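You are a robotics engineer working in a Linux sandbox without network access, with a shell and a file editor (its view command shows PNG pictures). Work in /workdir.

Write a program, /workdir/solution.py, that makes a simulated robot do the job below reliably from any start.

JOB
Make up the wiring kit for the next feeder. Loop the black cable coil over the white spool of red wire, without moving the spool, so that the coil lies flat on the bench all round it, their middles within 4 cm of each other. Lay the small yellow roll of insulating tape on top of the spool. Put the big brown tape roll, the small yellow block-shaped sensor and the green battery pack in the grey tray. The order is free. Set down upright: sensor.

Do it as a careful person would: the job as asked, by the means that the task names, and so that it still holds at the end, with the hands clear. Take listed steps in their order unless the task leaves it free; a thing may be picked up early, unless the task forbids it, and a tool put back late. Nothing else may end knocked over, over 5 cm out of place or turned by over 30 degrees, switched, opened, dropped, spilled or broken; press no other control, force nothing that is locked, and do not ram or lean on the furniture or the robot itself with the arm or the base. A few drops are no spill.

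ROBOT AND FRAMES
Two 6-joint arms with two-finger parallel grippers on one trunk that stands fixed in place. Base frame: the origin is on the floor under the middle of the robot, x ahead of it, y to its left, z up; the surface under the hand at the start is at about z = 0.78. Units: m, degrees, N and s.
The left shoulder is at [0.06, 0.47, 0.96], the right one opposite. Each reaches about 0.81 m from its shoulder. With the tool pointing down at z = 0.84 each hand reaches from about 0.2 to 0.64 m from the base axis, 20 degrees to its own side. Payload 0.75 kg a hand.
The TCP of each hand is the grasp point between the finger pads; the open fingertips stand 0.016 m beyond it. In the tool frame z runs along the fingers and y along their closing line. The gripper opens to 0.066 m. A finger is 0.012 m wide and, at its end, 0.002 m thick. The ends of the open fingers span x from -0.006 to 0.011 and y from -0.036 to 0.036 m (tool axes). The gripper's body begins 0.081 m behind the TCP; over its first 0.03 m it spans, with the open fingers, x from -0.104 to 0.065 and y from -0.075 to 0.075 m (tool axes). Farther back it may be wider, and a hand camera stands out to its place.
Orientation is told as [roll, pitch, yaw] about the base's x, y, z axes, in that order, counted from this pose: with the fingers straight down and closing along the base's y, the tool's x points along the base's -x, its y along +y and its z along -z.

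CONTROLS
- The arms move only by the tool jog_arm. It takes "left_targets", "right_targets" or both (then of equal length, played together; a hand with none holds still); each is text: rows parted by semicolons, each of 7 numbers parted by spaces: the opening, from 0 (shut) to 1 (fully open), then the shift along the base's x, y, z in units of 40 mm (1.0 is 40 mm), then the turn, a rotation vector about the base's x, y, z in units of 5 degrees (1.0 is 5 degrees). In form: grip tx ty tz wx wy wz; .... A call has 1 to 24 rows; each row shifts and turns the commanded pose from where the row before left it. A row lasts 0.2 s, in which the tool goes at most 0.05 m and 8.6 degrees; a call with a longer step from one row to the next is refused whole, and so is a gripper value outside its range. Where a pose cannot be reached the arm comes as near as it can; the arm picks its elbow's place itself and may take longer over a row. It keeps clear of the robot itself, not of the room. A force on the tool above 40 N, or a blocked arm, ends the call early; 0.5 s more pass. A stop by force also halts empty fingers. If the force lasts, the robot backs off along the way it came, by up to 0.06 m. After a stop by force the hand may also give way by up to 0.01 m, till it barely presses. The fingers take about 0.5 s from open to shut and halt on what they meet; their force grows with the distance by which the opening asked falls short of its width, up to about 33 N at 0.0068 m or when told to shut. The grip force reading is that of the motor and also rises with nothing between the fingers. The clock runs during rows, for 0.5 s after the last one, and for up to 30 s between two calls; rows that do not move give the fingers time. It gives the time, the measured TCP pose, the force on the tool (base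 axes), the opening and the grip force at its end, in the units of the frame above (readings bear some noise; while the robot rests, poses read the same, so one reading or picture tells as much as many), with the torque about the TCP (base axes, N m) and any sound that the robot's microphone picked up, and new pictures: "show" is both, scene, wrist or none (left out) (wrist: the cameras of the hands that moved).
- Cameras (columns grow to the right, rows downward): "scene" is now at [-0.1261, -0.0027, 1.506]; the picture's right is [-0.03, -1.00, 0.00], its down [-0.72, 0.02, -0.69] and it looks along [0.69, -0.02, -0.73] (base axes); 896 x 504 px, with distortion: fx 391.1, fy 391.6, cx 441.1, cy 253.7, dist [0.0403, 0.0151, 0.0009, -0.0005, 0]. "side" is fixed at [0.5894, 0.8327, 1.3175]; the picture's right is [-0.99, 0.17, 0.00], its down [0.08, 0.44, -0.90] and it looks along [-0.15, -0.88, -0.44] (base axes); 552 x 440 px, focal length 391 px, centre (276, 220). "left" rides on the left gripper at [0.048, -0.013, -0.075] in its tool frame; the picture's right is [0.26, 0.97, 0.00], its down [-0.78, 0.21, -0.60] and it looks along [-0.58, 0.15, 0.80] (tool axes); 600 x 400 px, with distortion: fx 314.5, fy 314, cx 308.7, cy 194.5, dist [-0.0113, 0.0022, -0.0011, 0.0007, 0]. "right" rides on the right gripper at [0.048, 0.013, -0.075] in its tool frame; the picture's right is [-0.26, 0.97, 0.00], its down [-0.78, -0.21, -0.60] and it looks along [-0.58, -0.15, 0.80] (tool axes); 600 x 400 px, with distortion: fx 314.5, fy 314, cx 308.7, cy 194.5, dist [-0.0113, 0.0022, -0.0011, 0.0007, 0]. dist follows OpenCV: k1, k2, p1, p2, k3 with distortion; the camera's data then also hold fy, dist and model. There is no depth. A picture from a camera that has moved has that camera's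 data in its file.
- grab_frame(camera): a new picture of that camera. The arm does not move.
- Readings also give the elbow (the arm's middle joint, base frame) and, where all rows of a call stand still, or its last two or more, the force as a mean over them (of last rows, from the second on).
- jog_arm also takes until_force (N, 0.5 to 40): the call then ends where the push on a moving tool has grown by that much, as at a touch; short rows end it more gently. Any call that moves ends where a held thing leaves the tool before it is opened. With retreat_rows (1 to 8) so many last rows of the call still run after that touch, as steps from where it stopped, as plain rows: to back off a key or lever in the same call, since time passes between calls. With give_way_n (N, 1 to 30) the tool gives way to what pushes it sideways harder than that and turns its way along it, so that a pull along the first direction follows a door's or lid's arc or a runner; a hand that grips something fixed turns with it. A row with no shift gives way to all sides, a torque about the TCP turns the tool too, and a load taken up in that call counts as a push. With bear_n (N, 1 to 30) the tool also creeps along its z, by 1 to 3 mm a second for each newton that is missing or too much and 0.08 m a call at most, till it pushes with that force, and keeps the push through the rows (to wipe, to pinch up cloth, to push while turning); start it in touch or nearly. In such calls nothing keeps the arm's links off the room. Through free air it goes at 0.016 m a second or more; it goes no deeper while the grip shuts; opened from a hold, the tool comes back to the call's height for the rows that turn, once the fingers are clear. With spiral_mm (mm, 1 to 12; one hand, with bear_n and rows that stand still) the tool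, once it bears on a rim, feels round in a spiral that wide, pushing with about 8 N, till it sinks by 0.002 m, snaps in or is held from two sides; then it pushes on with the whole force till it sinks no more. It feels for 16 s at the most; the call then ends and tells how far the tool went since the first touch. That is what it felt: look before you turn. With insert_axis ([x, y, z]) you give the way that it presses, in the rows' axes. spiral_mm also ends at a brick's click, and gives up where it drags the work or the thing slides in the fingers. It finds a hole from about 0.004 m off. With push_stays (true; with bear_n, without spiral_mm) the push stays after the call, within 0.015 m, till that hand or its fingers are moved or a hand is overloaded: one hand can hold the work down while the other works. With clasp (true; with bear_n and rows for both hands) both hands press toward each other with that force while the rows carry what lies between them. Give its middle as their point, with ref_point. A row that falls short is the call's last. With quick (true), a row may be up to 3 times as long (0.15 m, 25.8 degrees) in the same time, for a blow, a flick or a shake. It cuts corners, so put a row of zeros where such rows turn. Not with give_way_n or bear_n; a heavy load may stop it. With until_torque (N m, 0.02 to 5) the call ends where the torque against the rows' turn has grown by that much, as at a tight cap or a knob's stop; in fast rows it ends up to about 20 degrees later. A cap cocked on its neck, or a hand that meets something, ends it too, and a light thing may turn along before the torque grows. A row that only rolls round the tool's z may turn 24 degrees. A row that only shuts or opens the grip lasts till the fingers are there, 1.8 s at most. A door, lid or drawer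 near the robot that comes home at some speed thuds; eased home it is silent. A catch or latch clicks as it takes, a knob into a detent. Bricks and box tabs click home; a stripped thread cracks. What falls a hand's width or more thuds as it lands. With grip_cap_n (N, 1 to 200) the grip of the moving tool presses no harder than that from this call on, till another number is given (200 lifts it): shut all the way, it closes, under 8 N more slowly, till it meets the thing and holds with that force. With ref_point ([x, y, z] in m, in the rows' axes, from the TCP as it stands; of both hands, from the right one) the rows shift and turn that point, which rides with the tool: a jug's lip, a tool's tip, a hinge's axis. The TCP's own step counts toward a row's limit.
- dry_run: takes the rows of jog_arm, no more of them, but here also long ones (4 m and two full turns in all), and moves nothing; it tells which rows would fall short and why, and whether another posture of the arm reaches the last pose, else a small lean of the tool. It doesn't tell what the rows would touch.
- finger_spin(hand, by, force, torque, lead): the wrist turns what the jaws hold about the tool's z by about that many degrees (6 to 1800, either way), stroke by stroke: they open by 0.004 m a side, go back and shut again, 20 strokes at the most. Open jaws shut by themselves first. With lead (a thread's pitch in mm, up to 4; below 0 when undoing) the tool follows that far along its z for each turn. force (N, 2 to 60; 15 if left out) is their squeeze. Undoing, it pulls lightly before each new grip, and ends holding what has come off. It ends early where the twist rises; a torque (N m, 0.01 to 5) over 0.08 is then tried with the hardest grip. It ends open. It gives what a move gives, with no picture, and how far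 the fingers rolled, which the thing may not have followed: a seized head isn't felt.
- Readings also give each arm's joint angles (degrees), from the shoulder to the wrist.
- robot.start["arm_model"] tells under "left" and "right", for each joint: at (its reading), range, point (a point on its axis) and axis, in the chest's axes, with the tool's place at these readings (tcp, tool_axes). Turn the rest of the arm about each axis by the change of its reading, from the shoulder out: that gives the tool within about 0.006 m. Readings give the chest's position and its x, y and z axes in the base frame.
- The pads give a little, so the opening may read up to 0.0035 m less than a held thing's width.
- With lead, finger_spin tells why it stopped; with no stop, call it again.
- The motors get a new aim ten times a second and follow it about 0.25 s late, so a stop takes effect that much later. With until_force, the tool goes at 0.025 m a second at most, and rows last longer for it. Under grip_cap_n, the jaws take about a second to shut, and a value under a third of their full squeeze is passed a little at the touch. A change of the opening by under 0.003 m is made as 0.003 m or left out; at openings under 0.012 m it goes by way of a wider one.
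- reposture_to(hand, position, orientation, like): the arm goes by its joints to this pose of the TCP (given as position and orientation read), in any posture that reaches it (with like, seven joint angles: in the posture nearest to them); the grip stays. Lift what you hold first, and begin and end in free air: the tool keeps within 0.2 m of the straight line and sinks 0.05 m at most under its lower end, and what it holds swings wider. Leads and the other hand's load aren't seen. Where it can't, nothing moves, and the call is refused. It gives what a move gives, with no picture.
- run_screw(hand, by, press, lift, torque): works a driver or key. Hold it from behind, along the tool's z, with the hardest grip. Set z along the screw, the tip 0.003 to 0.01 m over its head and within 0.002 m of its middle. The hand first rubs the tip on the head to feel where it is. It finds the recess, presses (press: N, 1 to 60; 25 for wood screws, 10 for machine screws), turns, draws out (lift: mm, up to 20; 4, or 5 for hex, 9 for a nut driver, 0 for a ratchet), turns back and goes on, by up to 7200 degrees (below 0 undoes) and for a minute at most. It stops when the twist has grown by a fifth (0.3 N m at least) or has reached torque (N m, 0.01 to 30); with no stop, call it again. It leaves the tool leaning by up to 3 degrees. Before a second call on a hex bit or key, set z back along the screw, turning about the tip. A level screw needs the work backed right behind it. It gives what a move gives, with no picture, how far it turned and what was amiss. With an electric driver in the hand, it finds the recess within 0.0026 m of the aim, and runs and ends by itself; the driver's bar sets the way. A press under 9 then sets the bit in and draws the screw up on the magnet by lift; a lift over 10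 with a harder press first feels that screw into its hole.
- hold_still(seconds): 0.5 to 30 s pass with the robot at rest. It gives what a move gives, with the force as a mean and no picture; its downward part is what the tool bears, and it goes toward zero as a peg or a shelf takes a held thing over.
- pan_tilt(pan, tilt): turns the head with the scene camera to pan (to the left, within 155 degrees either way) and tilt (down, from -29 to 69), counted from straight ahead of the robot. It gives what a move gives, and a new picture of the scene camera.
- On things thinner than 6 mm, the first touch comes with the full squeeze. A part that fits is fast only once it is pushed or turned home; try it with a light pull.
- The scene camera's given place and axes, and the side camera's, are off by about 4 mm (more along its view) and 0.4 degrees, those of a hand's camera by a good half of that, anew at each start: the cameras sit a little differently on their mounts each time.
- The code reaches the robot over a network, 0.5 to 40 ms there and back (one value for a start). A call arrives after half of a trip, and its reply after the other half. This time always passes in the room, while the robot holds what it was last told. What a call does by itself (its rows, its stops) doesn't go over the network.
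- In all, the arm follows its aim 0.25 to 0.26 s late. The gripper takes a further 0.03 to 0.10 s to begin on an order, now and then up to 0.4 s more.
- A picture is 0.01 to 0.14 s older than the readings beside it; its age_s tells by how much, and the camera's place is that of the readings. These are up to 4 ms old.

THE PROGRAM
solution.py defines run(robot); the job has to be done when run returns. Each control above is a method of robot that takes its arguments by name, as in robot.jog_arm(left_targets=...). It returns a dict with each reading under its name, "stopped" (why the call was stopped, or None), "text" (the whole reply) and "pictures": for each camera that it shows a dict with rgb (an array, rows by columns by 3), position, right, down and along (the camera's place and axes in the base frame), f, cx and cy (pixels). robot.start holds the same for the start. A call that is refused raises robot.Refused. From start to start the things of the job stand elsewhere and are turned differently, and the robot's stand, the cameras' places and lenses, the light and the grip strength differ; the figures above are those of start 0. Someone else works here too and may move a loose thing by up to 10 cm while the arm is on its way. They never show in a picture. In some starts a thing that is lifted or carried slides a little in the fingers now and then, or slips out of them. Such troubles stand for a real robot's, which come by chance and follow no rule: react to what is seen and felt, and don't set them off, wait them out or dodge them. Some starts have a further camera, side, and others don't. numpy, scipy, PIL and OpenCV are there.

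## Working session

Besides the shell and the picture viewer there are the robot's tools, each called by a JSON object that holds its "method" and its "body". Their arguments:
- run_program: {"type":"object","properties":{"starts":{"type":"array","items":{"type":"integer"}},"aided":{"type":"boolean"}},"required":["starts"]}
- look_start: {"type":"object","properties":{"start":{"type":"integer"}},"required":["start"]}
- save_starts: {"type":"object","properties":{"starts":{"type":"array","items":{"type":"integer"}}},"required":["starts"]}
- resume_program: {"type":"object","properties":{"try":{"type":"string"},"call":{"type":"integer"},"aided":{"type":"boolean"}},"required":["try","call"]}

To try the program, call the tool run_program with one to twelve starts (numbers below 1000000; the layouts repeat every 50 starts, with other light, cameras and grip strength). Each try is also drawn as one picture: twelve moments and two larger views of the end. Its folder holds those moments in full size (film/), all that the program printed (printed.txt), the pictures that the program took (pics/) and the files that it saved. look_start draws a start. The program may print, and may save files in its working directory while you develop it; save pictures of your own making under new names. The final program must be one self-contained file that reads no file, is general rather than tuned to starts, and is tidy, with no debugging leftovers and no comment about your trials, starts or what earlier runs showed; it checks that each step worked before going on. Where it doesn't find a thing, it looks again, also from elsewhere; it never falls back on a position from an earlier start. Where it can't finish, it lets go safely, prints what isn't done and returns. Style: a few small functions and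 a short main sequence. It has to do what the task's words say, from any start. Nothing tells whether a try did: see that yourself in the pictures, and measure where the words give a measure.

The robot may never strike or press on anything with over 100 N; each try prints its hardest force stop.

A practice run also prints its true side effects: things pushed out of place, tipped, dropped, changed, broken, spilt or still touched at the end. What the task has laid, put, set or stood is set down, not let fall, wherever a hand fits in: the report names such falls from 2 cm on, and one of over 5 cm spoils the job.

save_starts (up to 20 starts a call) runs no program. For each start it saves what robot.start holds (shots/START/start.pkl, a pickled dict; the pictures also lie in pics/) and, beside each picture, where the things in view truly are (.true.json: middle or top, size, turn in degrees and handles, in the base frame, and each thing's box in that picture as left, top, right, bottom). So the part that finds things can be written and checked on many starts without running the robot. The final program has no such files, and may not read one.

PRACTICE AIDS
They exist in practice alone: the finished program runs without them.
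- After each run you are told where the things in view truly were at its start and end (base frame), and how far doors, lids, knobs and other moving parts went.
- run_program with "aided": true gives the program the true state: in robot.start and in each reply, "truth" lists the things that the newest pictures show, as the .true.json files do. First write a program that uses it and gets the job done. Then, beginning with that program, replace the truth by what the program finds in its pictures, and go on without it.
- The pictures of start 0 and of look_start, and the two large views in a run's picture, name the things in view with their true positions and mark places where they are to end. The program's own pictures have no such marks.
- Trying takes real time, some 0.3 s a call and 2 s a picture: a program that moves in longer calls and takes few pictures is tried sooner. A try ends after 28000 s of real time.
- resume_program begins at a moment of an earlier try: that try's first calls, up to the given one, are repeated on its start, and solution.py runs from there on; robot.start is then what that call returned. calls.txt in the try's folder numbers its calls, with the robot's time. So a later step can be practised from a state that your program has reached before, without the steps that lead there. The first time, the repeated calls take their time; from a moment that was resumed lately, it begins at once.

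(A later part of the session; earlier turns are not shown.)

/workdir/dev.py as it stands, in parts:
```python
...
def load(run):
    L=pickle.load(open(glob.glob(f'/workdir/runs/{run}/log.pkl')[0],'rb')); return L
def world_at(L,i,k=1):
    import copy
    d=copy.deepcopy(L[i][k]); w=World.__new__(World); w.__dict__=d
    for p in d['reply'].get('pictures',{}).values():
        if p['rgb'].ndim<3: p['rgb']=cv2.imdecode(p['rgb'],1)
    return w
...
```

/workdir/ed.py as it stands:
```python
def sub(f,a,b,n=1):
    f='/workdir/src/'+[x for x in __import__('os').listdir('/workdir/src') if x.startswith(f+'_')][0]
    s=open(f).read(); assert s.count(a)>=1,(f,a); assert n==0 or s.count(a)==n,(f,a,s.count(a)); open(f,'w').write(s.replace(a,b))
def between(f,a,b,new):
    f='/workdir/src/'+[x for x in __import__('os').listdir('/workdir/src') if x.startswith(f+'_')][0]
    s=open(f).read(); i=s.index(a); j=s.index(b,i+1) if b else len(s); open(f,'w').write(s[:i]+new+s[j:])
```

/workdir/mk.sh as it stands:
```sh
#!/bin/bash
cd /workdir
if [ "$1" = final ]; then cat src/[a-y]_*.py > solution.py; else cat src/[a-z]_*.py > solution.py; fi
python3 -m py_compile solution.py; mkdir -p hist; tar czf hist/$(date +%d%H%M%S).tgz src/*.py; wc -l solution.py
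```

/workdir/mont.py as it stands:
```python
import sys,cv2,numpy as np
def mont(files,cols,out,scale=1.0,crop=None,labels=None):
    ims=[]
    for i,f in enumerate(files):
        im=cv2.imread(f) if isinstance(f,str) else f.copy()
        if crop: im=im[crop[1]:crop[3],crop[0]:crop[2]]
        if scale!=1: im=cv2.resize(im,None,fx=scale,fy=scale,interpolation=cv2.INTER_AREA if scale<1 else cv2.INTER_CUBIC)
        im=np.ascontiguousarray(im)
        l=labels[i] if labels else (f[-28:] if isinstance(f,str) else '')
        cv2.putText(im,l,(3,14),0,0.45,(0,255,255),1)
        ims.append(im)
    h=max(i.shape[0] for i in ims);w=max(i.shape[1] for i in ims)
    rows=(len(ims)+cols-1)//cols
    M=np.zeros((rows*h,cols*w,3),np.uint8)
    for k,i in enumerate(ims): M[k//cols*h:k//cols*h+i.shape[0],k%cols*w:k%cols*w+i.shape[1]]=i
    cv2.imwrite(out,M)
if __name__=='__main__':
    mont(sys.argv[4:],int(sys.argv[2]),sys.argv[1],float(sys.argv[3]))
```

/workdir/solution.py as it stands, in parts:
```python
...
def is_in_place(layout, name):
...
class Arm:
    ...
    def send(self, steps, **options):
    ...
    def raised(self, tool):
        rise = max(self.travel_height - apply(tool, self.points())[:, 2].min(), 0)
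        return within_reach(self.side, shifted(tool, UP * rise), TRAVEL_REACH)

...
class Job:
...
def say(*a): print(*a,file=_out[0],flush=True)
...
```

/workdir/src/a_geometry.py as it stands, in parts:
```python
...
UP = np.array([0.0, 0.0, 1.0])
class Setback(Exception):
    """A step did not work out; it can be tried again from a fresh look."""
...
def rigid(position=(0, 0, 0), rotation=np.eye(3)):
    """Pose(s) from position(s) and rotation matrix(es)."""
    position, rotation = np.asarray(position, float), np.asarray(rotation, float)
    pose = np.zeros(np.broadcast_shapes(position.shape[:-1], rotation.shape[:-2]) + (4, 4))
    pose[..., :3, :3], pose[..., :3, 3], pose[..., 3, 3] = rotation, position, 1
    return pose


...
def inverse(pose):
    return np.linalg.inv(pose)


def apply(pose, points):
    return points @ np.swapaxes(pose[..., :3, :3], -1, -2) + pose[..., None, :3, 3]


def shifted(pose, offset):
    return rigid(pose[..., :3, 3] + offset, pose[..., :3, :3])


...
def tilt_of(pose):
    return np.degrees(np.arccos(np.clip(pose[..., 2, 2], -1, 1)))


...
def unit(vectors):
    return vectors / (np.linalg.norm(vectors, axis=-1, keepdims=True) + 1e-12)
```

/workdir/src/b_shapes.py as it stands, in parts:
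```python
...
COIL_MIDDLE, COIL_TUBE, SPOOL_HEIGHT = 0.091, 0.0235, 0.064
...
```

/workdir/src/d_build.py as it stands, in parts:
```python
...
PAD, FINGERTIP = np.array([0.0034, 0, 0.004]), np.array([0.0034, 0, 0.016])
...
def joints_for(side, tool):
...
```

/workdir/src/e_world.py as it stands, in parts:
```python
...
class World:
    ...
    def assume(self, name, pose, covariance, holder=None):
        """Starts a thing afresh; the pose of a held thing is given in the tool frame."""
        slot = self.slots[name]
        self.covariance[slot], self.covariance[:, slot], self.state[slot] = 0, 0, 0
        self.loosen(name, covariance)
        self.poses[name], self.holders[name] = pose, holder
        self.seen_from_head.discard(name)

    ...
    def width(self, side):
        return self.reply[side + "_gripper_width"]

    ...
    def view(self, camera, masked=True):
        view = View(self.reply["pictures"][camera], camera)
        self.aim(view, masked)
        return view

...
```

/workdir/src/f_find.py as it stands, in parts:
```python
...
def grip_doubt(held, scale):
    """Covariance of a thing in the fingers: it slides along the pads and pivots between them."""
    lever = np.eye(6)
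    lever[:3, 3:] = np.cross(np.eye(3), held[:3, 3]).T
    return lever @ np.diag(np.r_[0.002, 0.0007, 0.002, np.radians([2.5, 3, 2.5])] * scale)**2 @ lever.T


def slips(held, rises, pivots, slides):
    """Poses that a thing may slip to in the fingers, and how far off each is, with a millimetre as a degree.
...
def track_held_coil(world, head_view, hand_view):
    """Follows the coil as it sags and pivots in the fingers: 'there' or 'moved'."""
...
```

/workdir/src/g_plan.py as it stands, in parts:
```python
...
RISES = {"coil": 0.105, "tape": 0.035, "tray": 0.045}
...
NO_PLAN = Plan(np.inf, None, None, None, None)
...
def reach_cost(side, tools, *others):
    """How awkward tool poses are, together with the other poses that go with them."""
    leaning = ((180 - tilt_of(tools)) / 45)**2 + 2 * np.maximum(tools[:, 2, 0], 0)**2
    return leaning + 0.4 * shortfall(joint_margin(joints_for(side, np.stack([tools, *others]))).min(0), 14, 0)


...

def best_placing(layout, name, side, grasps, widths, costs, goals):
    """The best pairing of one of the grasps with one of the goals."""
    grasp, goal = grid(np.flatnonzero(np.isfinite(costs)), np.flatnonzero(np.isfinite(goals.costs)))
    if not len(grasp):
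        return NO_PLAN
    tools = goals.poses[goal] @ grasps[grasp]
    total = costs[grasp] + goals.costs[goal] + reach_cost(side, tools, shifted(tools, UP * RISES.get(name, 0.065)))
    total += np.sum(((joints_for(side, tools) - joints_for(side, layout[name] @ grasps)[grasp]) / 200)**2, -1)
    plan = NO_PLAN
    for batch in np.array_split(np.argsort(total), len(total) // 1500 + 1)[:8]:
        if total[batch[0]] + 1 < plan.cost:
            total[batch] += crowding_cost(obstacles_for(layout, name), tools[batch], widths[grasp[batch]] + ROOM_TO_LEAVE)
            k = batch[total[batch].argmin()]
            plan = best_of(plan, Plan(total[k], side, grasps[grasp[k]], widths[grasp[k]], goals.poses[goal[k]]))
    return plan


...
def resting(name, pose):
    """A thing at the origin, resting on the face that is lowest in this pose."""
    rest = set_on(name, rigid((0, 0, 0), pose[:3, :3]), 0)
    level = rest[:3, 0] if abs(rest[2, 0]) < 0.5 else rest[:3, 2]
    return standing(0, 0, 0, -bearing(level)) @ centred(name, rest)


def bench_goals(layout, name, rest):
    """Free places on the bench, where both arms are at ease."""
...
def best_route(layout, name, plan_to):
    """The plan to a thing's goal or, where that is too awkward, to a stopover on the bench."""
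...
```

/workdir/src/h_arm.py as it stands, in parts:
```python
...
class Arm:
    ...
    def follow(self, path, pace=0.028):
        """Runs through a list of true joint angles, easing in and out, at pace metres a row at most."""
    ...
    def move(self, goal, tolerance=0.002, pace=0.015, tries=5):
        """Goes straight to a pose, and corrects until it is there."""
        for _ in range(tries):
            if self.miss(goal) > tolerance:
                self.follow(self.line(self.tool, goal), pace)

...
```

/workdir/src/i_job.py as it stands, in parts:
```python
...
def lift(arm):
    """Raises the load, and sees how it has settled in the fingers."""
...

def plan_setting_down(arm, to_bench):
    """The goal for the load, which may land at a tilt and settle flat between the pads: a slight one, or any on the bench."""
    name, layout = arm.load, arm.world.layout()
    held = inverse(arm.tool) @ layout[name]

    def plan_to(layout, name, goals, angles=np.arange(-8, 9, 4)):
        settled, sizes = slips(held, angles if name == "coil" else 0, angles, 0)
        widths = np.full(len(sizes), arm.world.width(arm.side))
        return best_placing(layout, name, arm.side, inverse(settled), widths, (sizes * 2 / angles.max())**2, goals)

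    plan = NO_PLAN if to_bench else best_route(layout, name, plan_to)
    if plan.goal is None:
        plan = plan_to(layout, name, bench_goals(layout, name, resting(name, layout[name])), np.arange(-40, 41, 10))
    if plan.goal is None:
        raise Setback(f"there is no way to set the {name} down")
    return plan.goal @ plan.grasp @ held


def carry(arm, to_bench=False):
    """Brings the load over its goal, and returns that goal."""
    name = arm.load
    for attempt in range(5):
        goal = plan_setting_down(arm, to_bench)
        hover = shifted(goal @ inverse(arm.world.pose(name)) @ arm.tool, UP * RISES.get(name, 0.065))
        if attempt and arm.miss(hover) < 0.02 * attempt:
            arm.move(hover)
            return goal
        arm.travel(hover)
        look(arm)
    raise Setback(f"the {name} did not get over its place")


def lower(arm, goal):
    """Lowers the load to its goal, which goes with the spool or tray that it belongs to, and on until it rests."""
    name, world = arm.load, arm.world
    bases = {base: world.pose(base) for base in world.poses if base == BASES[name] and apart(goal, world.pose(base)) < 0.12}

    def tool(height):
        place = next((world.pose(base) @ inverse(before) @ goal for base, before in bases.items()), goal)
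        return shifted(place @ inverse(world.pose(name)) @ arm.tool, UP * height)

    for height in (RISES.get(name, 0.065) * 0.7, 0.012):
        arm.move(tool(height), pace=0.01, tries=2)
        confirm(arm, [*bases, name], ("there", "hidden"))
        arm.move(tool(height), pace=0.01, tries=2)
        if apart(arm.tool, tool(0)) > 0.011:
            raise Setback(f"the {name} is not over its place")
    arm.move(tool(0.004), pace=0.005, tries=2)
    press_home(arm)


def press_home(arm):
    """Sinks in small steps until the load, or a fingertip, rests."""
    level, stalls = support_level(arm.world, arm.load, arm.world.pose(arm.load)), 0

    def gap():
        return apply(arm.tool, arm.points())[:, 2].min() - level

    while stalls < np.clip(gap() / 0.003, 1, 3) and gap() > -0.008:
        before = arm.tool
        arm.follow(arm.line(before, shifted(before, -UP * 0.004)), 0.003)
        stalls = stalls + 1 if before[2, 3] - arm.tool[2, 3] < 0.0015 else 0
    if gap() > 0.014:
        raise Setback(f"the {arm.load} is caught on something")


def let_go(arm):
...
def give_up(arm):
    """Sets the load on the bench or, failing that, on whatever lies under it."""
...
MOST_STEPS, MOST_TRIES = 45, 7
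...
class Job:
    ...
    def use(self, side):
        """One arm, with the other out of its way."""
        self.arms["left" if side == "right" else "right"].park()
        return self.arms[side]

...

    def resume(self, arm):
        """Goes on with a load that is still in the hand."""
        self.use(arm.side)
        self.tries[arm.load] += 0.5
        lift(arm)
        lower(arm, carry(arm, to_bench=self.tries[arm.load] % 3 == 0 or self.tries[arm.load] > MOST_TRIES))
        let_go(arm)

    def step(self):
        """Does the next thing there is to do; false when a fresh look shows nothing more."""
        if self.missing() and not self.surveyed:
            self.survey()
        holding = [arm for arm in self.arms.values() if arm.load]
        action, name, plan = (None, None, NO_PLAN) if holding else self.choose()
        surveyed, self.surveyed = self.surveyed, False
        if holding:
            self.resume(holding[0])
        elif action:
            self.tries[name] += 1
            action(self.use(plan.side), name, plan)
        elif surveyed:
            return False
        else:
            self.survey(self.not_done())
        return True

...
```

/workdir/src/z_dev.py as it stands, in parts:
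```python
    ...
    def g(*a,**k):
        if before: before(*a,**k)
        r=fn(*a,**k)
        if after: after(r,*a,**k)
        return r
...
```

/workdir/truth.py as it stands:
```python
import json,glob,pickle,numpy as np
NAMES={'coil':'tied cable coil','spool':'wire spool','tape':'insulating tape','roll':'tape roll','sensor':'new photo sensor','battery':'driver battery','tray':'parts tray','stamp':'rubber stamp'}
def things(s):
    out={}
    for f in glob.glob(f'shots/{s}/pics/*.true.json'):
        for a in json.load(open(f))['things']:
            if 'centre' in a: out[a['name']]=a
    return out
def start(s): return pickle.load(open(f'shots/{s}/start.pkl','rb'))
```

View /workdir/v/a.png

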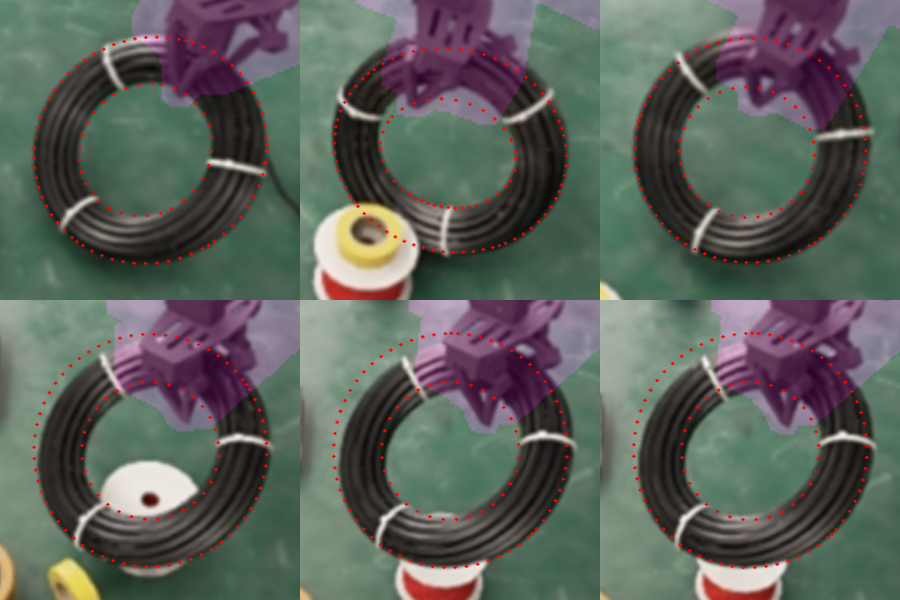

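```bash
cd /workdir && export OMP_NUM_THREADS=1 && cat > e1.py <<'E'
from ed import *
sub('g','''def best_placing(layout, name, side, grasps, widths, costs, goals):
    """The best pairing of one of the grasps with one of the goals."""
''','''def best_placing(layout, name, side, grasps, widths, costs, goals, arrivals=None):
    """The best pairing of one of the grasps with one of the goals; the tool may arrive elsewhere than it ends."""
''')
sub('g','''    total = costs[grasp] + goals.costs[goal] + reach_cost(side, tools, shifted(tools, UP * RISES.get(name, 0.065)))
''','''    hovers = shifted(tools if arrivals is None else goals.poses[goal] @ arrivals[grasp], UP * RISES.get(name, 0.065))
    total = costs[grasp] + goals.costs[goal] + reach_cost(side, tools, hovers)
''')
between('i','def plan_setting_down(','def carry(','''def low_side(coil):
    """The lowest point of a coil's middle line, in its own frame."""
    return unit(coil[..., 2:3, :3] * [-1, -1, 0]) * COIL_MIDDLE + UP * 0.025


def plan_setting_down(arm, to_bench):
    """The goal for the load, which may land at a tilt and settle flat between the pads; the coil lands on its low side."""
    name, layout = arm.load, arm.world.layout()
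    held = inverse(arm.tool) @ layout[name]

    def arrival(grasps):
        low = low_side(grasps @ held)
        return shifted(grasps, (low - apply(grasps @ held, low))[..., 0, :] * (name == "coil"))

    def plan_to(layout, name, goals, angles=np.arange(-8, 9, 4)):
        rises = np.union1d(angles, np.arange(20, 170 - tilt_of(held), 10)) if name == "coil" else 0
        settled, sizes = slips(held, rises, angles, 0)
        grasps, widths = inverse(settled), np.full(len(sizes), arm.world.width(arm.side))
        costs = np.minimum((sizes * 2 / angles.max())**2, 4 + sizes / 20)
        return best_placing(layout, name, arm.side, grasps, widths, costs, goals, arrival(grasps))

    plan = NO_PLAN if to_bench else best_route(layout, name, plan_to)
    if plan.goal is None:
        plan = plan_to(layout, name, bench_goals(layout, name, resting(name, layout[name])), np.arange(-40, 41, 10))
    if plan.goal is None:
        raise Setback(f"there is no way to set the {name} down")
    return plan.goal @ arrival(plan.grasp) @ held


''')
sub('i','''    arm.move(tool(0.004), pace=0.005, tries=2)
    press_home(arm)

''','''    arm.move(tool(0.004), pace=0.005, tries=2)
    if name == "coil":
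        lay_flat(arm)
    press_home(arm)


def lay_flat(arm):
    """Lets the coil down about its low side, so that it turns back between the pads."""
    pose, tool = arm.world.pose("coil"), arm.tool
    low, pad = apply(pose, low_side(pose))[0], apply(tool, PAD[None])[0]
    back = Rotation.align_vectors([UP], [pose[:3, 2]])[0].as_rotvec()
    turns = Rotation.from_rotvec(np.linspace(0, 1, 7)[1:, None] * back).as_matrix()
    tools = shifted(tool, turns @ (pad - low) + low - pad)
    arm.follow(joints_for(arm.side, tools), 0.008)
    held = inverse(tools[-1]) @ rigid(low - turns[-1] @ low, turns[-1]) @ pose
    arm.world.assume("coil", held, grip_doubt(held, 1), arm.side)

''')
between('i','    def resume(','    def step(','''    def resume(self, arm):
        """Goes on with a load that is still in the hand."""
        self.use(arm.side)
        self.tries[arm.load] += 0.5
        if self.tries[arm.load] > MOST_TRIES + 1:
            return give_up(arm)
        lift(arm)
        lower(arm, carry(arm, to_bench=self.tries[arm.load] % 3 == 0))
        let_go(arm)

''')
E
python3 e1.py; cat > q1.py <<'E'
from dev import *
class A: pass
for run,i in (('022_start23',12),('022_start32',12),('022_start26',16),('021_start29',16)):
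  L=load(run)
  for extra in ((0,-20,-35) if '23' in run else (0,-30,-45,-60)):
    w=world_at(L,i,0); track_held_coil(w,w.view('scene'),w.view('right'))
    a=A(); a.world=w; a.side='right'; a.load='coil'; a.tool=w.tool('right')
    h=slips(inverse(a.tool)@w.pose('coil'),extra,0,0)[0][0]; w.assume('coil',h,grip_doubt(h,1),'right'); t=time.time()
    try: g=plan_setting_down(a,False)
    except Setback as e: print(run,extra,e); continue
    T=g@inverse(h); print(run,'sag',round(180-tilt_of(h)),'goal tilt',round(tilt_of(g)),'tool tilt',round(180-tilt_of(T)),'foot',(apply(g,low_side(g))[0]-w.pose('spool')[:3,3]).round(3),'tool',T[:3,3].round(3),joints_for('right',T).round(),round(time.time()-t,1))
E
python3 q1.py
```

```text
022_start23 sag 55 goal tilt 20 tool tilt 35 foot [-0.025  0.084  0.041] tool [ 0.395 -0.166  0.876] [ 29.  59.  96.  46.  48. -11.] 2.9
022_start23 sag 75 goal tilt 40 tool tilt 35 foot [-0.009  0.087  0.041] tool [ 0.411 -0.134  0.928] [30. 55. 78. 39. 66.  2.] 2.4
022_start23 sag 90 goal tilt 90 tool tilt 26 foot [ 0.07  -0.215  0.024] tool [ 0.437 -0.251  0.97 ] [ 40.  56.  68. -23.  89. -58.] 2.2
022_start32 sag 26 goal tilt 0 tool tilt 26 foot [-0.    -0.     0.033] tool [ 0.439 -0.176  0.813] [ 28.  37.  67.  25.  71. -31.] 0.2
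022_start32 sag 56 goal tilt 4 tool tilt 52 foot [-0.064  0.064  0.041] tool [ 0.44  -0.177  0.833] [ 21.  29.  58.  45.  90. -41.] 0.3
022_start32 sag 71 goal tilt 40 tool tilt 31 foot [-0.045  0.079  0.033] tool [ 0.401 -0.156  0.931] [ 30.  55.  75.  32.  74. -14.] 1.6
022_start32 sag 86 goal tilt 50 tool tilt 36 foot [-0.023  0.088  0.033] tool [ 0.383 -0.141  0.954] [31. 62. 85. 39. 64. -4.] 1.9
022_start26 sag 15 goal tilt 0 tool tilt 15 foot [ 0.    -0.004  0.033] tool [ 0.488 -0.065  0.812] [ 43.  31.  54.   2.  53. -95.] 0.2
022_start26 sag 45 goal tilt 0 tool tilt 45 foot [ 0.    -0.004  0.041] tool [ 0.465 -0.023  0.819] [ 56.  36.  72. -61.  31.  -3.] 0.3
022_start26 sag 60 goal tilt 4 tool tilt 56 foot [ 0.091 -0.005  0.041] tool [0.462 0.001 0.831] [ 63.  28.  60. -69.  51.  14.] 0.3
022_start26 sag 75 goal tilt 30 tool tilt 45 foot [0.088 0.018 0.041] tool [ 0.486 -0.018  0.911] [ 55.  42.  64. -44.  39. -25.] 1.4Traceback (most recent call last):
  File "/workdir/q1.py", line 6, in <module>
    w=world_at(L,i,0); track_held_coil(w,w.view('scene'),w.view('right'))
                       ~~~~~~~~~~~~~~~^^^^^^^^^^^^^^^^^^^^^^^^^^^^^^^^^^^
  File "<string>", line 821, in track_held_coil
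  File "<string>", line 543, in tool
  File "<string>", line 470, in read_pose
TypeError: unsupported operand type(s) for +: 'NoneType' and 'str'
```

```bash
cd /workdir && export OMP_NUM_THREADS=1 && cat > e1.py <<'E'
from ed import *
sub('i','''        costs = np.minimum((sizes * 2 / angles.max())**2, 4 + sizes / 20)
''','''        costs = np.where(sizes < 2 * angles.max(), (sizes * 2 / angles.max())**2, sizes / 15)
''')
E
python3 e1.py; cat > x3.py <<'E'
_lift=lift; WEAK=[]
def lift(arm):
    if arm.load=='coil' and not WEAK:
        WEAK.append(1); rng=np.random.default_rng(int(abs(arm.tool[0,3])*1e6)); cap=float(rng.choice([12,15,18,21]))
        if rng.random()<.5: _lift(arm)
        say('WEAK',cap); arm.send(np.zeros((4,6)),grip_cap_n=cap)
        high=arm.raised(arm.tool); arm.move(high,.012,.015,2)
        arm.send(np.zeros((4,6)),grip_cap_n=200)
    return _lift(arm)
BASES={k:v for k,v in BASES.items()}
Job.not_done=lambda self:[n for n in ('tape','coil') if self.world.holders.get(n) or not is_in_place(self.world.layout(),n)]
E
./mk.sh; cat x3.py >> solution.py
```

```text
1729 solution.py
```

{"method": "run_program", "body": {"starts": [23,1,2,26,4,5], "aided": true}}

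```text
start 23: the program ran to its end; ended at 157 s after 78 calls; force stops 0; side effects: none; picture: runs/023_start23/film.png
truly, at the start (base frame, m): tied cable coil middle [0.401, -0.266, 0.805], turned -1.0 degrees; assembly bench near end top [0.6, -0.15, 0.78], turned -180.0 degrees; insulating tape middle [0.251, -0.065, 0.789], turned 114.0 degrees; wire spool middle [0.367, -0.082, 0.812], turned -180.0 degrees; tape roll middle [0.273, 0.117, 0.804], turned 59.0 degrees; parts tray top [0.582, 0.208, 0.784], turned -88.0 degrees; new photo sensor middle [0.285, 0.272, 0.797], turned -44.0 degrees; driver battery middle [0.38, 0.401, 0.804], turned -14.0 degrees; parts tray middle [0.582, 0.208, 0.795], turned -88.0 degrees; rubber stamp middle [0.4, 0.5, 0.819], turned -180.0 degrees
truly, at the end (base frame, m): tied cable coil middle [0.369, -0.08, 0.805], turned 89.0 degrees; assembly bench near end top [0.6, -0.15, 0.78], turned -180.0 degrees; insulating tape middle [0.367, -0.08, 0.853], turned 92.0 degrees; wire spool middle [0.367, -0.082, 0.812], turned -180.0 degrees; tape roll middle [0.273, 0.117, 0.804], turned 59.0 degrees; parts tray top [0.582, 0.208, 0.784], turned -88.0 degrees; new photo sensor middle [0.285, 0.272, 0.797], turned -44.0 degrees; driver battery middle [0.38, 0.401, 0.804], turned -14.0 degrees; test feeder plug middle [0.4, -0.55, 0.828], turned -180.0 degrees; rubber stamp middle [0.4, 0.5, 0.819], turned -180.0 degrees; ink pad middle [0.36, 0.67, 0.788], turned -180.0 degrees; test feeder outfeed shaft middle [0.454, -0.777, 0.896], turned to 0.0 degrees (shut 0.0, open 360.0); test feeder outfeed shaft middle [0.489, -0.777, 0.913], turned to 0.0 degrees (shut 0.0, open 360.0); test feeder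 outfeed shaft middle [0.526, -0.777, 0.931], turned to 0.0 degrees (shut 0.0, open 360.0); test feeder outfeed shaft middle [0.561, -0.777, 0.949], turned to 0.0 degrees (shut 0.0, open 360.0); test feeder gate knob middle [0.551, -0.808, 1.138], turned to 90.0 degrees (shut 0.0, open 180.0)
truly, parts that move: test feeder outfeed shaft turns from 0 (shut) to 360 (open) degrees: 0 at the start, 0 to 0 on the way, 0 at the end; test feeder outfeed shaft turns from 0 (shut) to 360 (open) degrees: 0 at the start, 0 to 0 on the way, 0 at the end; test feeder outfeed shaft turns from 0 (shut) to 360 (open) degrees: 0 at the start, 0 to 0 on the way, 0 at the end; test feeder outfeed shaft turns from 0 (shut) to 360 (open) degrees: 0 at the start, 0 to 0 on the way, 0 at the end; test feeder gate knob turns from 0 (shut) to 180 (open) degrees: 90 at the start, 90 to 90 on the way, 90 at the end; test feeder gate slides from 0 (shut) to 8 (open) mm: 3.7 at the start, 3.7 to 3.7 on the way, 3.7 at the end

start 1: the program ran to its end; ended at 151 s after 74 calls; force stops 0; side effects: none; picture: runs/023_start1/film.png
truly, at the start (base frame, m): tied cable coil middle [0.4, -0.396, 0.805], turned 83.0 degrees; assembly bench near end top [0.6, -0.25, 0.78], turned -180.0 degrees; insulating tape middle [0.29, -0.211, 0.789], turned -74.0 degrees; wire spool middle [0.413, -0.185, 0.812], turned -180.0 degrees; tape roll middle [0.374, 0.096, 0.804], turned -17.0 degrees; parts tray top [0.522, 0.098, 0.784], turned 90.0 degrees; new photo sensor middle [0.219, 0.253, 0.797], turned -131.0 degrees; driver battery middle [0.265, 0.33, 0.804], turned -176.0 degrees; parts tray middle [0.522, 0.098, 0.795], turned 90.0 degrees; rubber stamp middle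 [0.4, 0.4, 0.819], turned -180.0 degrees; pliers middle [0.649, 0.308, 0.788], turned 180.0 degrees
truly, at the end (base frame, m): tied cable coil middle [0.41, -0.183, 0.805], turned 83.0 degrees; assembly bench near end top [0.6, -0.25, 0.78], turned -180.0 degrees; insulating tape middle [0.412, -0.185, 0.853], turned -90.0 degrees; wire spool middle [0.413, -0.185, 0.812], turned -180.0 degrees; tape roll middle [0.374, 0.096, 0.804], turned -17.0 degrees; parts tray top [0.522, 0.098, 0.784], turned 90.0 degrees; new photo sensor middle [0.219, 0.253, 0.797], turned -131.0 degrees; driver battery middle [0.265, 0.33, 0.804], turned -176.0 degrees; test feeder plug middle [0.4, -0.65, 0.828], turned -180.0 degrees; ink pad middle [0.36, 0.57, 0.788], turned -180.0 degrees; rubber stamp middle [0.4, 0.4, 0.819], turned -180.0 degrees; test feeder outfeed shaft middle [0.454, -0.877, 0.896], turned to 0.0 degrees (shut 0.0, open 360.0); test feeder outfeed shaft middle [0.489, -0.877, 0.913], turned to 0.0 degrees (shut 0.0, open 360.0); test feeder outfeed shaft middle [0.526, -0.877, 0.931], turned to 0.0 degrees (shut 0.0, open 360.0); test record pad middle [0.62, 0.59, 0.783], turned -180.0 degrees; test feeder outfeed shaft middle [0.561, -0.877, 0.949], turned to 0.0 degrees (shut 0.0, open 360.0)
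truly, parts that move: test feeder outfeed shaft turns from 0 (shut) to 360 (open) degrees: 0 at the start, 0 to 0 on the way, 0 at the end; test feeder outfeed shaft turns from 0 (shut) to 360 (open) degrees: 0 at the start, 0 to 0 on the way, 0 at the end; test feeder outfeed shaft turns from 0 (shut) to 360 (open) degrees: 0 at the start, 0 to 0 on the way, 0 at the end; test feeder outfeed shaft turns from 0 (shut) to 360 (open) degrees: 0 at the start, 0 to 0 on the way, 0 at the end; test feeder outfeed shaft turns from 0 (shut) to 360 (open) degrees: 0 at the start, 0 to 0 on the way, 0 at the end; test feeder outfeed shaft turns from 0 (shut) to 360 (open) degrees: 0 at the start, 0 to 0 on the way, 0 at the end; test feeder outfeed shaft turns from 0 (shut) to 360 (open) degrees: 0 at the start, 0 to 0 on the way, 0 at the end; test feeder gate slides from 0 (shut) to 8 (open) mm: 3.7 at the start, 3.7 to 3.7 on the way, 3.7 at the end

start 2: the program ran to its end; ended at 146 s after 72 calls; force stops 0; side effects: none; picture: runs/023_start2/film.png
truly, at the start (base frame, m): tied cable coil middle [0.492, -0.366, 0.805], turned 83.0 degrees; assembly bench near end top [0.65, -0.2, 0.78], turned 180.0 degrees; insulating tape middle [0.354, -0.177, 0.789], turned -151.0 degrees; wire spool middle [0.468, -0.122, 0.812], turned 180.0 degrees; tape roll middle [0.338, 0.132, 0.804], turned 113.0 degrees; parts tray top [0.659, 0.155, 0.784], turned -73.0 degrees; new photo sensor middle [0.274, 0.351, 0.797], turned 126.0 degrees; driver battery middle [0.506, 0.244, 0.804], turned -43.0 degrees; rubber stamp middle [0.45, 0.45, 0.819], turned 180.0 degrees; parts tray middle [0.659, 0.155, 0.795], turned -73.0 degrees; pliers middle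 [0.699, 0.357, 0.788], turned 180.0 degrees
truly, at the end (base frame, m): tied cable coil middle [0.468, -0.123, 0.805], turned 92.0 degrees; assembly bench near end top [0.65, -0.2, 0.78], turned 180.0 degrees; insulating tape middle [0.466, -0.124, 0.853], turned -153.0 degrees; wire spool middle [0.468, -0.122, 0.812], turned 180.0 degrees; tape roll middle [0.338, 0.132, 0.804], turned 113.0 degrees; parts tray top [0.659, 0.155, 0.784], turned -73.0 degrees; new photo sensor middle [0.274, 0.351, 0.797], turned 126.0 degrees; driver battery middle [0.506, 0.244, 0.804], turned -43.0 degrees; test feeder plug middle [0.45, -0.6, 0.828], turned 180.0 degrees; rubber stamp middle [0.45, 0.45, 0.819], turned 180.0 degrees; ink pad middle [0.41, 0.62, 0.788], turned 180.0 degrees; test feeder outfeed shaft middle [0.504, -0.827, 0.896], turned to 0.0 degrees (shut 0.0, open 360.0); test feeder outfeed shaft middle [0.539, -0.827, 0.913], turned to 0.0 degrees (shut 0.0, open 360.0); test feeder outfeed shaft middle [0.575, -0.827, 0.931], turned to 0.0 degrees (shut 0.0, open 360.0); test feeder outfeed shaft middle [0.611, -0.827, 0.949], turned to 0.0 degrees (shut 0.0, open 360.0); test feeder gate knob middle [0.6, -0.858, 1.138], turned to 90.0 degrees (shut 0.0, open 180.0)
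truly, parts that move: test feeder outfeed shaft turns from 0 (shut) to 360 (open) degrees: 0 at the start, 0 to 0 on the way, 0 at the end; test feeder outfeed shaft turns from 0 (shut) to 360 (open) degrees: 0 at the start, 0 to 0 on the way, 0 at the end; test feeder gate knob turns from 0 (shut) to 180 (open) degrees: 90 at the start, 90 to 90 on the way, 90 at the end; test feeder gate slides from 0 (shut) to 8 (open) mm: 3.7 at the start, 3.7 to 3.7 on the way, 3.7 at the end; test feeder outfeed shaft turns from 0 (shut) to 360 (open) degrees: 0 at the start, 0 to 0 on the way, 0 at the end; test feeder outfeed shaft turns from 0 (shut) to 360 (open) degrees: 0 at the start, 0 to 0 on the way, 0 at the end; test feeder outfeed shaft turns from 0 (shut) to 360 (open) degrees: 0 at the start, 0 to 0 on the way, 0 at the end

start 26: the program ran to its end; ended at 100 s after 48 calls; force stops 0; side effects: none; picture: runs/023_start26/film.png
truly, at the start (base frame, m): tied cable coil middle [0.482, -0.256, 0.805], turned -25.0 degrees; assembly bench near end top [0.6, -0.15, 0.78], turned 180.0 degrees; insulating tape middle [0.253, -0.036, 0.789], turned 4.0 degrees; wire spool middle [0.557, -0.002, 0.812], turned 180.0 degrees; tape roll middle [0.322, 0.19, 0.804], turned -166.0 degrees; parts tray top [0.578, 0.2, 0.784], turned -149.0 degrees; new photo sensor middle [0.277, 0.433, 0.797], turned -117.0 degrees; driver battery middle [0.428, 0.399, 0.804], turned 1.0 degrees; rubber stamp middle [0.4, 0.5, 0.819], turned 180.0 degrees; parts tray middle [0.578, 0.2, 0.795], turned -149.0 degrees; pliers middle [0.649, 0.407, 0.788], turned 180.0 degrees; test record pad middle [0.62, 0.55, 0.783], turned 180.0 degrees; ink pad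 middle [0.36, 0.67, 0.788], turned 180.0 degrees; test record pad middle [0.62, 0.69, 0.783], turned 180.0 degrees; spanner middle [0.8, 0.3, 0.784], turned -150.0 degrees
truly, at the end (base frame, m): tied cable coil middle [0.482, -0.256, 0.805], turned -25.0 degrees; assembly bench near end top [0.6, -0.15, 0.78], turned 180.0 degrees; insulating tape middle [0.556, -0.003, 0.853], turned -78.0 degrees; wire spool middle [0.557, -0.002, 0.812], turned 180.0 degrees; tape roll middle [0.322, 0.19, 0.804], turned -166.0 degrees; parts tray top [0.578, 0.2, 0.784], turned -149.0 degrees; new photo sensor middle [0.277, 0.433, 0.797], turned -117.0 degrees; driver battery middle [0.428, 0.399, 0.804], turned 1.0 degrees; test feeder plug middle [0.4, -0.55, 0.828], turned 180.0 degrees; rubber stamp middle [0.4, 0.5, 0.819], turned 180.0 degrees; ink pad middle [0.36, 0.67, 0.788], turned 180.0 degrees; test feeder outfeed shaft middle [0.454, -0.777, 0.896], turned to 0.0 degrees (shut 0.0, open 360.0); test feeder outfeed shaft middle [0.489, -0.777, 0.913], turned to 0.0 degrees (shut 0.0, open 360.0); test feeder outfeed shaft middle [0.525, -0.777, 0.931], turned to 0.0 degrees (shut 0.0, open 360.0); test feeder gate knob middle [0.55, -0.808, 1.138], turned to 90.0 degrees (shut 0.0, open 180.0); test feeder outfeed shaft middle [0.561, -0.777, 0.949], turned to 0.0 degrees (shut 0.0, open 360.0)
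truly, parts that move: test feeder outfeed shaft turns from 0 (shut) to 360 (open) degrees: 0 at the start, 0 to 0 on the way, 0 at the end; test feeder outfeed shaft turns from 0 (shut) to 360 (open) degrees: 0 at the start, 0 to 0 on the way, 0 at the end; test feeder outfeed shaft turns from 0 (shut) to 360 (open) degrees: 0 at the start, 0 to 0 on the way, 0 at the end; test feeder gate knob turns from 0 (shut) to 180 (open) degrees: 90 at the start, 90 to 90 on the way, 90 at the end; test feeder outfeed shaft turns from 0 (shut) to 360 (open) degrees: 0 at the start, 0 to 0 on the way, 0 at the end

start 4: the program ran to its end; ended at 218 s after 110 calls; force stops 0; side effects: none; picture: runs/023_start4/film.png
truly, at the start (base frame, m): tied cable coil middle [0.45, -0.32, 0.805], turned -180.0 degrees; assembly bench near end top [0.65, -0.15, 0.78], turned -180.0 degrees; insulating tape middle [0.435, -0.147, 0.789], turned -147.0 degrees; wire spool middle [0.602, -0.07, 0.812], turned -180.0 degrees; tape roll middle [0.38, 0.199, 0.804], turned 72.0 degrees; parts tray top [0.6, 0.147, 0.784], turned -107.0 degrees; new photo sensor middle [0.393, 0.291, 0.797], turned 15.0 degrees; driver battery middle [0.523, 0.458, 0.804], turned -83.0 degrees; parts tray middle [0.6, 0.147, 0.795], turned -107.0 degrees
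truly, at the end (base frame, m): tied cable coil middle [0.591, -0.081, 0.805], turned -166.0 degrees; assembly bench near end top [0.65, -0.15, 0.78], turned -180.0 degrees; insulating tape middle [0.603, -0.066, 0.853], turned -91.0 degrees; wire spool middle [0.602, -0.07, 0.812], turned 180.0 degrees; tape roll middle [0.38, 0.199, 0.804], turned 72.0 degrees; parts tray top [0.6, 0.148, 0.784], turned -107.0 degrees; new photo sensor middle [0.393, 0.291, 0.797], turned 15.0 degrees; driver battery middle [0.523, 0.458, 0.804], turned -83.0 degrees; test feeder plug middle [0.45, -0.55, 0.828], turned -180.0 degrees; rubber stamp middle [0.45, 0.5, 0.819], turned -180.0 degrees; ink pad middle [0.41, 0.67, 0.788], turned -180.0 degrees; test feeder outfeed shaft middle [0.504, -0.777, 0.896], turned to 0.0 degrees (shut 0.0, open 360.0); test feeder outfeed shaft middle [0.539, -0.777, 0.913], turned to 0.0 degrees (shut 0.0, open 360.0); test feeder outfeed shaft middle [0.576, -0.777, 0.931], turned to 0.0 degrees (shut 0.0, open 360.0); test feeder outfeed shaft middle [0.611, -0.777, 0.949], turned to 0.0 degrees (shut 0.0, open 360.0); test feeder gate knob middle [0.601, -0.808, 1.138], turned to 90.0 degrees (shut 0.0, open 180.0)
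truly, parts that move: test feeder outfeed shaft turns from 0 (shut) to 360 (open) degrees: 0 at the start, 0 to 0 on the way, 0 at the end; test feeder outfeed shaft turns from 0 (shut) to 360 (open) degrees: 0 at the start, 0 to 0 on the way, 0 at the end; test feeder gate knob turns from 0 (shut) to 180 (open) degrees: 90 at the start, 90 to 90 on the way, 90 at the end; test feeder gate slides from 0 (shut) to 8 (open) mm: 3.7 at the start, 3.7 to 3.7 on the way, 3.7 at the end; test feeder outfeed shaft turns from 0 (shut) to 360 (open) degrees: 0 at the start, 0 to 0 on the way, 0 at the end; test feeder outfeed shaft turns from 0 (shut) to 360 (open) degrees: 0 at the start, 0 to 0 on the way, 0 at the end; test feeder outfeed shaft turns from 0 (shut) to 360 (open) degrees: 0 at the start, 0 to 0 on the way, 0 at the end; test feeder outfeed shaft turns from 0 (shut) to 360 (open) degrees: 0 at the start, 0 to 0 on the way, 0 at the end

start 5: the program ran to its end; ended at 151 s after 76 calls; force stops 0; side effects: none; picture: runs/023_start5/film.png
truly, at the start (base frame, m): tied cable coil middle [0.457, -0.413, 0.805], turned -82.0 degrees; assembly bench near end top [0.6, -0.25, 0.78], turned -180.0 degrees; insulating tape middle [0.271, -0.295, 0.789], turned 31.0 degrees; wire spool middle [0.476, -0.134, 0.812], turned -180.0 degrees; tape roll middle [0.257, 0.068, 0.804], turned 98.0 degrees; parts tray top [0.516, 0.043, 0.784], turned -16.0 degrees; new photo sensor middle [0.283, 0.335, 0.797], turned 171.0 degrees; driver battery middle [0.313, 0.203, 0.804], turned -41.0 degrees; parts tray middle [0.516, 0.043, 0.795], turned -16.0 degrees; rubber stamp middle [0.4, 0.4, 0.819], turned -180.0 degrees
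truly, at the end (base frame, m): tied cable coil middle [0.472, -0.145, 0.805], turned -110.0 degrees; assembly bench near end top [0.6, -0.25, 0.78], turned -180.0 degrees; insulating tape middle [0.476, -0.134, 0.853], turned 27.0 degrees; wire spool middle [0.476, -0.134, 0.812], turned 180.0 degrees; tape roll middle [0.257, 0.068, 0.804], turned 98.0 degrees; parts tray top [0.516, 0.043, 0.784], turned -16.0 degrees; new photo sensor middle [0.283, 0.335, 0.797], turned 171.0 degrees; driver battery middle [0.313, 0.203, 0.804], turned -41.0 degrees; test feeder plug middle [0.4, -0.65, 0.828], turned -180.0 degrees; ink pad middle [0.36, 0.57, 0.788], turned -180.0 degrees; rubber stamp middle [0.4, 0.4, 0.819], turned -180.0 degrees; test feeder outfeed shaft middle [0.454, -0.877, 0.896], turned to 0.0 degrees (shut 0.0, open 360.0); test feeder outfeed shaft middle [0.489, -0.877, 0.913], turned to 0.0 degrees (shut 0.0, open 360.0); test feeder outfeed shaft middle [0.526, -0.877, 0.931], turned to 0.0 degrees (shut 0.0, open 360.0); test record pad middle [0.62, 0.59, 0.783], turned -180.0 degrees; test feeder outfeed shaft middle [0.561, -0.877, 0.949], turned to 0.0 degrees (shut 0.0, open 360.0)
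truly, parts that move: test feeder outfeed shaft turns from 0 (shut) to 360 (open) degrees: 0 at the start, 0 to 0 on the way, 0 at the end; test feeder outfeed shaft turns from 0 (shut) to 360 (open) degrees: 0 at the start, 0 to 0 on the way, 0 at the end; test feeder outfeed shaft turns from 0 (shut) to 360 (open) degrees: 0 at the start, 0 to 0 on the way, 0 at the end; test feeder outfeed shaft turns from 0 (shut) to 360 (open) degrees: 0 at the start, 0 to 0 on the way, 0 at the end; test feeder outfeed shaft turns from 0 (shut) to 360 (open) degrees: 0 at the start, 0 to 0 on the way, 0 at the end
```

```bash
cd /workdir && for s in 23 1 2 4 5; do echo == $s; sed -n '/PLAN coil/,$p' runs/023_start$s/out.txt | grep -oE 'PLAN.{0,60}|WEAK.*|coil@s\*[^)]*\)|goal c.*|let go.*|Setback.*|!!.{0,80}|move c.*' | tr '\n' '|' | fold -w 250; echo; done
```

```text
== 23
PLAN coil right cost 2.3 tilt -8 w 0.050 q [ 53.  58. 104.  -2. |WEAK 12.0|coil@s*:moved0.74/0.4e(1,-4,-4 tilt 21/21)|coil@s*:0.78/0.8e(3,-2,-4 tilt 4/2)|goal c59 coil held [0.007 0.069 0.061] sag 29 q [32. 69. 99. 33. 48. 14.] z 0.796|coil@s*:0.85/0
.8e(0,-1,-1 tilt 0/1)|coil@s*:0.84/0.8e(1,-1,-1 tilt 0/1)|let go c70 coil lowest 9.5 tilt 0.2 F [0.4, -0.9, 6.7] 0.0437|PLAN None none|PLAN None none|
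== 1
PLAN coil right cost 2.5 tilt 8 w 0.050 q [ 24.  41.  73.   9.  |WEAK 15.0|coil@s*:moved0.71/0.9e(-3,0,1 tilt 38/37)|coil@s*:0.72/0.9e(-3,-2,2 tilt 2/3)|goal c53 coil held [-0.004  0.05   0.079] sag 45 q [  8.  56.  86.  46.  77. -29.] z 0.796|coil@s
*:0.65/0.9e(-3,-1,2 tilt 0/1)|coil@s*:0.75/0.8e(-3,-1,1 tilt 1/1)|let go c65 coil lowest 10.7 tilt 0.2 F [-2.3, -4.1, 10.3] 0.0485|PLAN None none|PLAN None none|
== 2
PLAN coil right cost 2.8 tilt -0 w 0.050 q [39. 53. 95.  1. 40. |WEAK 21.0|coil@s*:moved0.75/0.5e(-5,3,1 tilt 16/15)|coil@s*:0.76/0.6e(-6,1,1 tilt 0/1)|goal c53 coil held [-0.008  0.078  0.046] sag 23 q [40. 70. 99. 11. 40. 89.] z 0.796|coil@s*:0.67/
0.6e(-5,1,1 tilt 0/1)|coil@s*:0.72/0.6e(-6,1,1 tilt 0/2)|let go c64 coil lowest 8.2 tilt 0.4 F [-0.9, -2.0, 9.4] 0.0455|PLAN None none|PLAN None none|
== 4
PLAN coil right cost 7.7 tilt 8 w 0.050 q [  35.   29.   50.    |Setback: the coil is not where it was (moved)|PLAN coil right cost 7.9 tilt 8 w 0.050 q [  35.   30.   51.    |coil@s*:0.71/0.6e(2,1,-3 tilt 6/7)|WEAK 12.0|coil@s*:moved0.76/0.6e(2,0,-3
 tilt 14/14)|coil@s*:0.69/0.6e(2,2,-5 tilt 2/1)|goal c72 coil held [-0.004 -0.078  0.054] sag 21 q [ 36.  46.  61.  -5.  54. -95.] z 0.788|coil@s*:0.75/0.6e(3,1,-5 tilt 0/1)|coil@s*:moved0.49/0.5e(1,-1,10 tilt 8/1)|Setback: the coil is not where it w
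as (moved)|coil@s*:moved0.70/0.6e(3,2,-5 tilt 1/1)|coil@s*:0.66/0.6e(3,1,-5 tilt 0/1)|goal c87 coil held [-0.003 -0.078  0.055] sag 22 q [ 37.  47.  62.  -6.  54. -93.] z 0.788|coil@s*:0.74/0.6e(3,1,-6 tilt 0/1)|coil@s*:0.76/0.5e(3,2,-7 tilt 1/1)|let
 go c100 coil lowest -0.8 tilt 0.3 F [0.7, 0.7, 12.1] 0.0452|PLAN None none|PLAN None none|
== 5
PLAN coil right cost 5.1 tilt -8 w 0.050 q [25. 33. 58.  9. 66. |coil@s*:0.56/0.9e(-1,1,1 tilt 6/6)|WEAK 21.0|coil@s*:0.55/0.8e(-2,1,1 tilt 7/7)|coil@s*:0.67/0.8e(-2,1,0 tilt 2/3)|goal c56 coil held [0.008 0.083 0.043] sag 14 q [23. 48. 64. 15. 73.  
6.] z 0.788|coil@s*:0.54/0.8e(-2,1,0 tilt 0/1)|coil@s*:0.65/0.7e(-1,1,-1 tilt 0/1)|let go c67 coil lowest 1.8 tilt 0.0 F [-2.0, -2.4, 10.3] 0.0451|PLAN None none|PLAN None none|
```

```bash
cd /workdir && grep -h "let go.* coil" runs/02[012]_*/out.txt | awk '{printf "%s ", $6}'; echo; sed -i 's/\[12,15,18,21\]/[5,6,7,9]/' x3.py; sed -i '/^BASES=/d' x3.py; cat >> x3.py <<'E'
_tt=tray_trouble
E
./mk.sh; cat x3.py >> solution.py; sed -i 's/np.arange(20, 170 - tilt_of(held), 10)/np.arange(20, 182 - tilt_of(held), 5)/; s/sizes \/ 15)/0.0 - sizes \/ 10)/' solution.py; grep -n "182 - tilt\|sizes / 10" solution.py
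```

```text
-0.5 5.6 1.2 8.1 1.8 5.6 2.2 -0.8 2.4 8.6 -5.0 5.4 1.2 0.4 -9.7 3.2 -0.5 8.1 -1.6 9.4 3.0 0.5 1.0 4.8 
1729 solution.py
1390:        rises = np.union1d(angles, np.arange(20, 182 - tilt_of(held), 5)) if name == "coil" else 0
1393:        costs = np.where(sizes < 2 * angles.max(), (sizes * 2 / angles.max())**2, 0.0 - sizes / 10)
```

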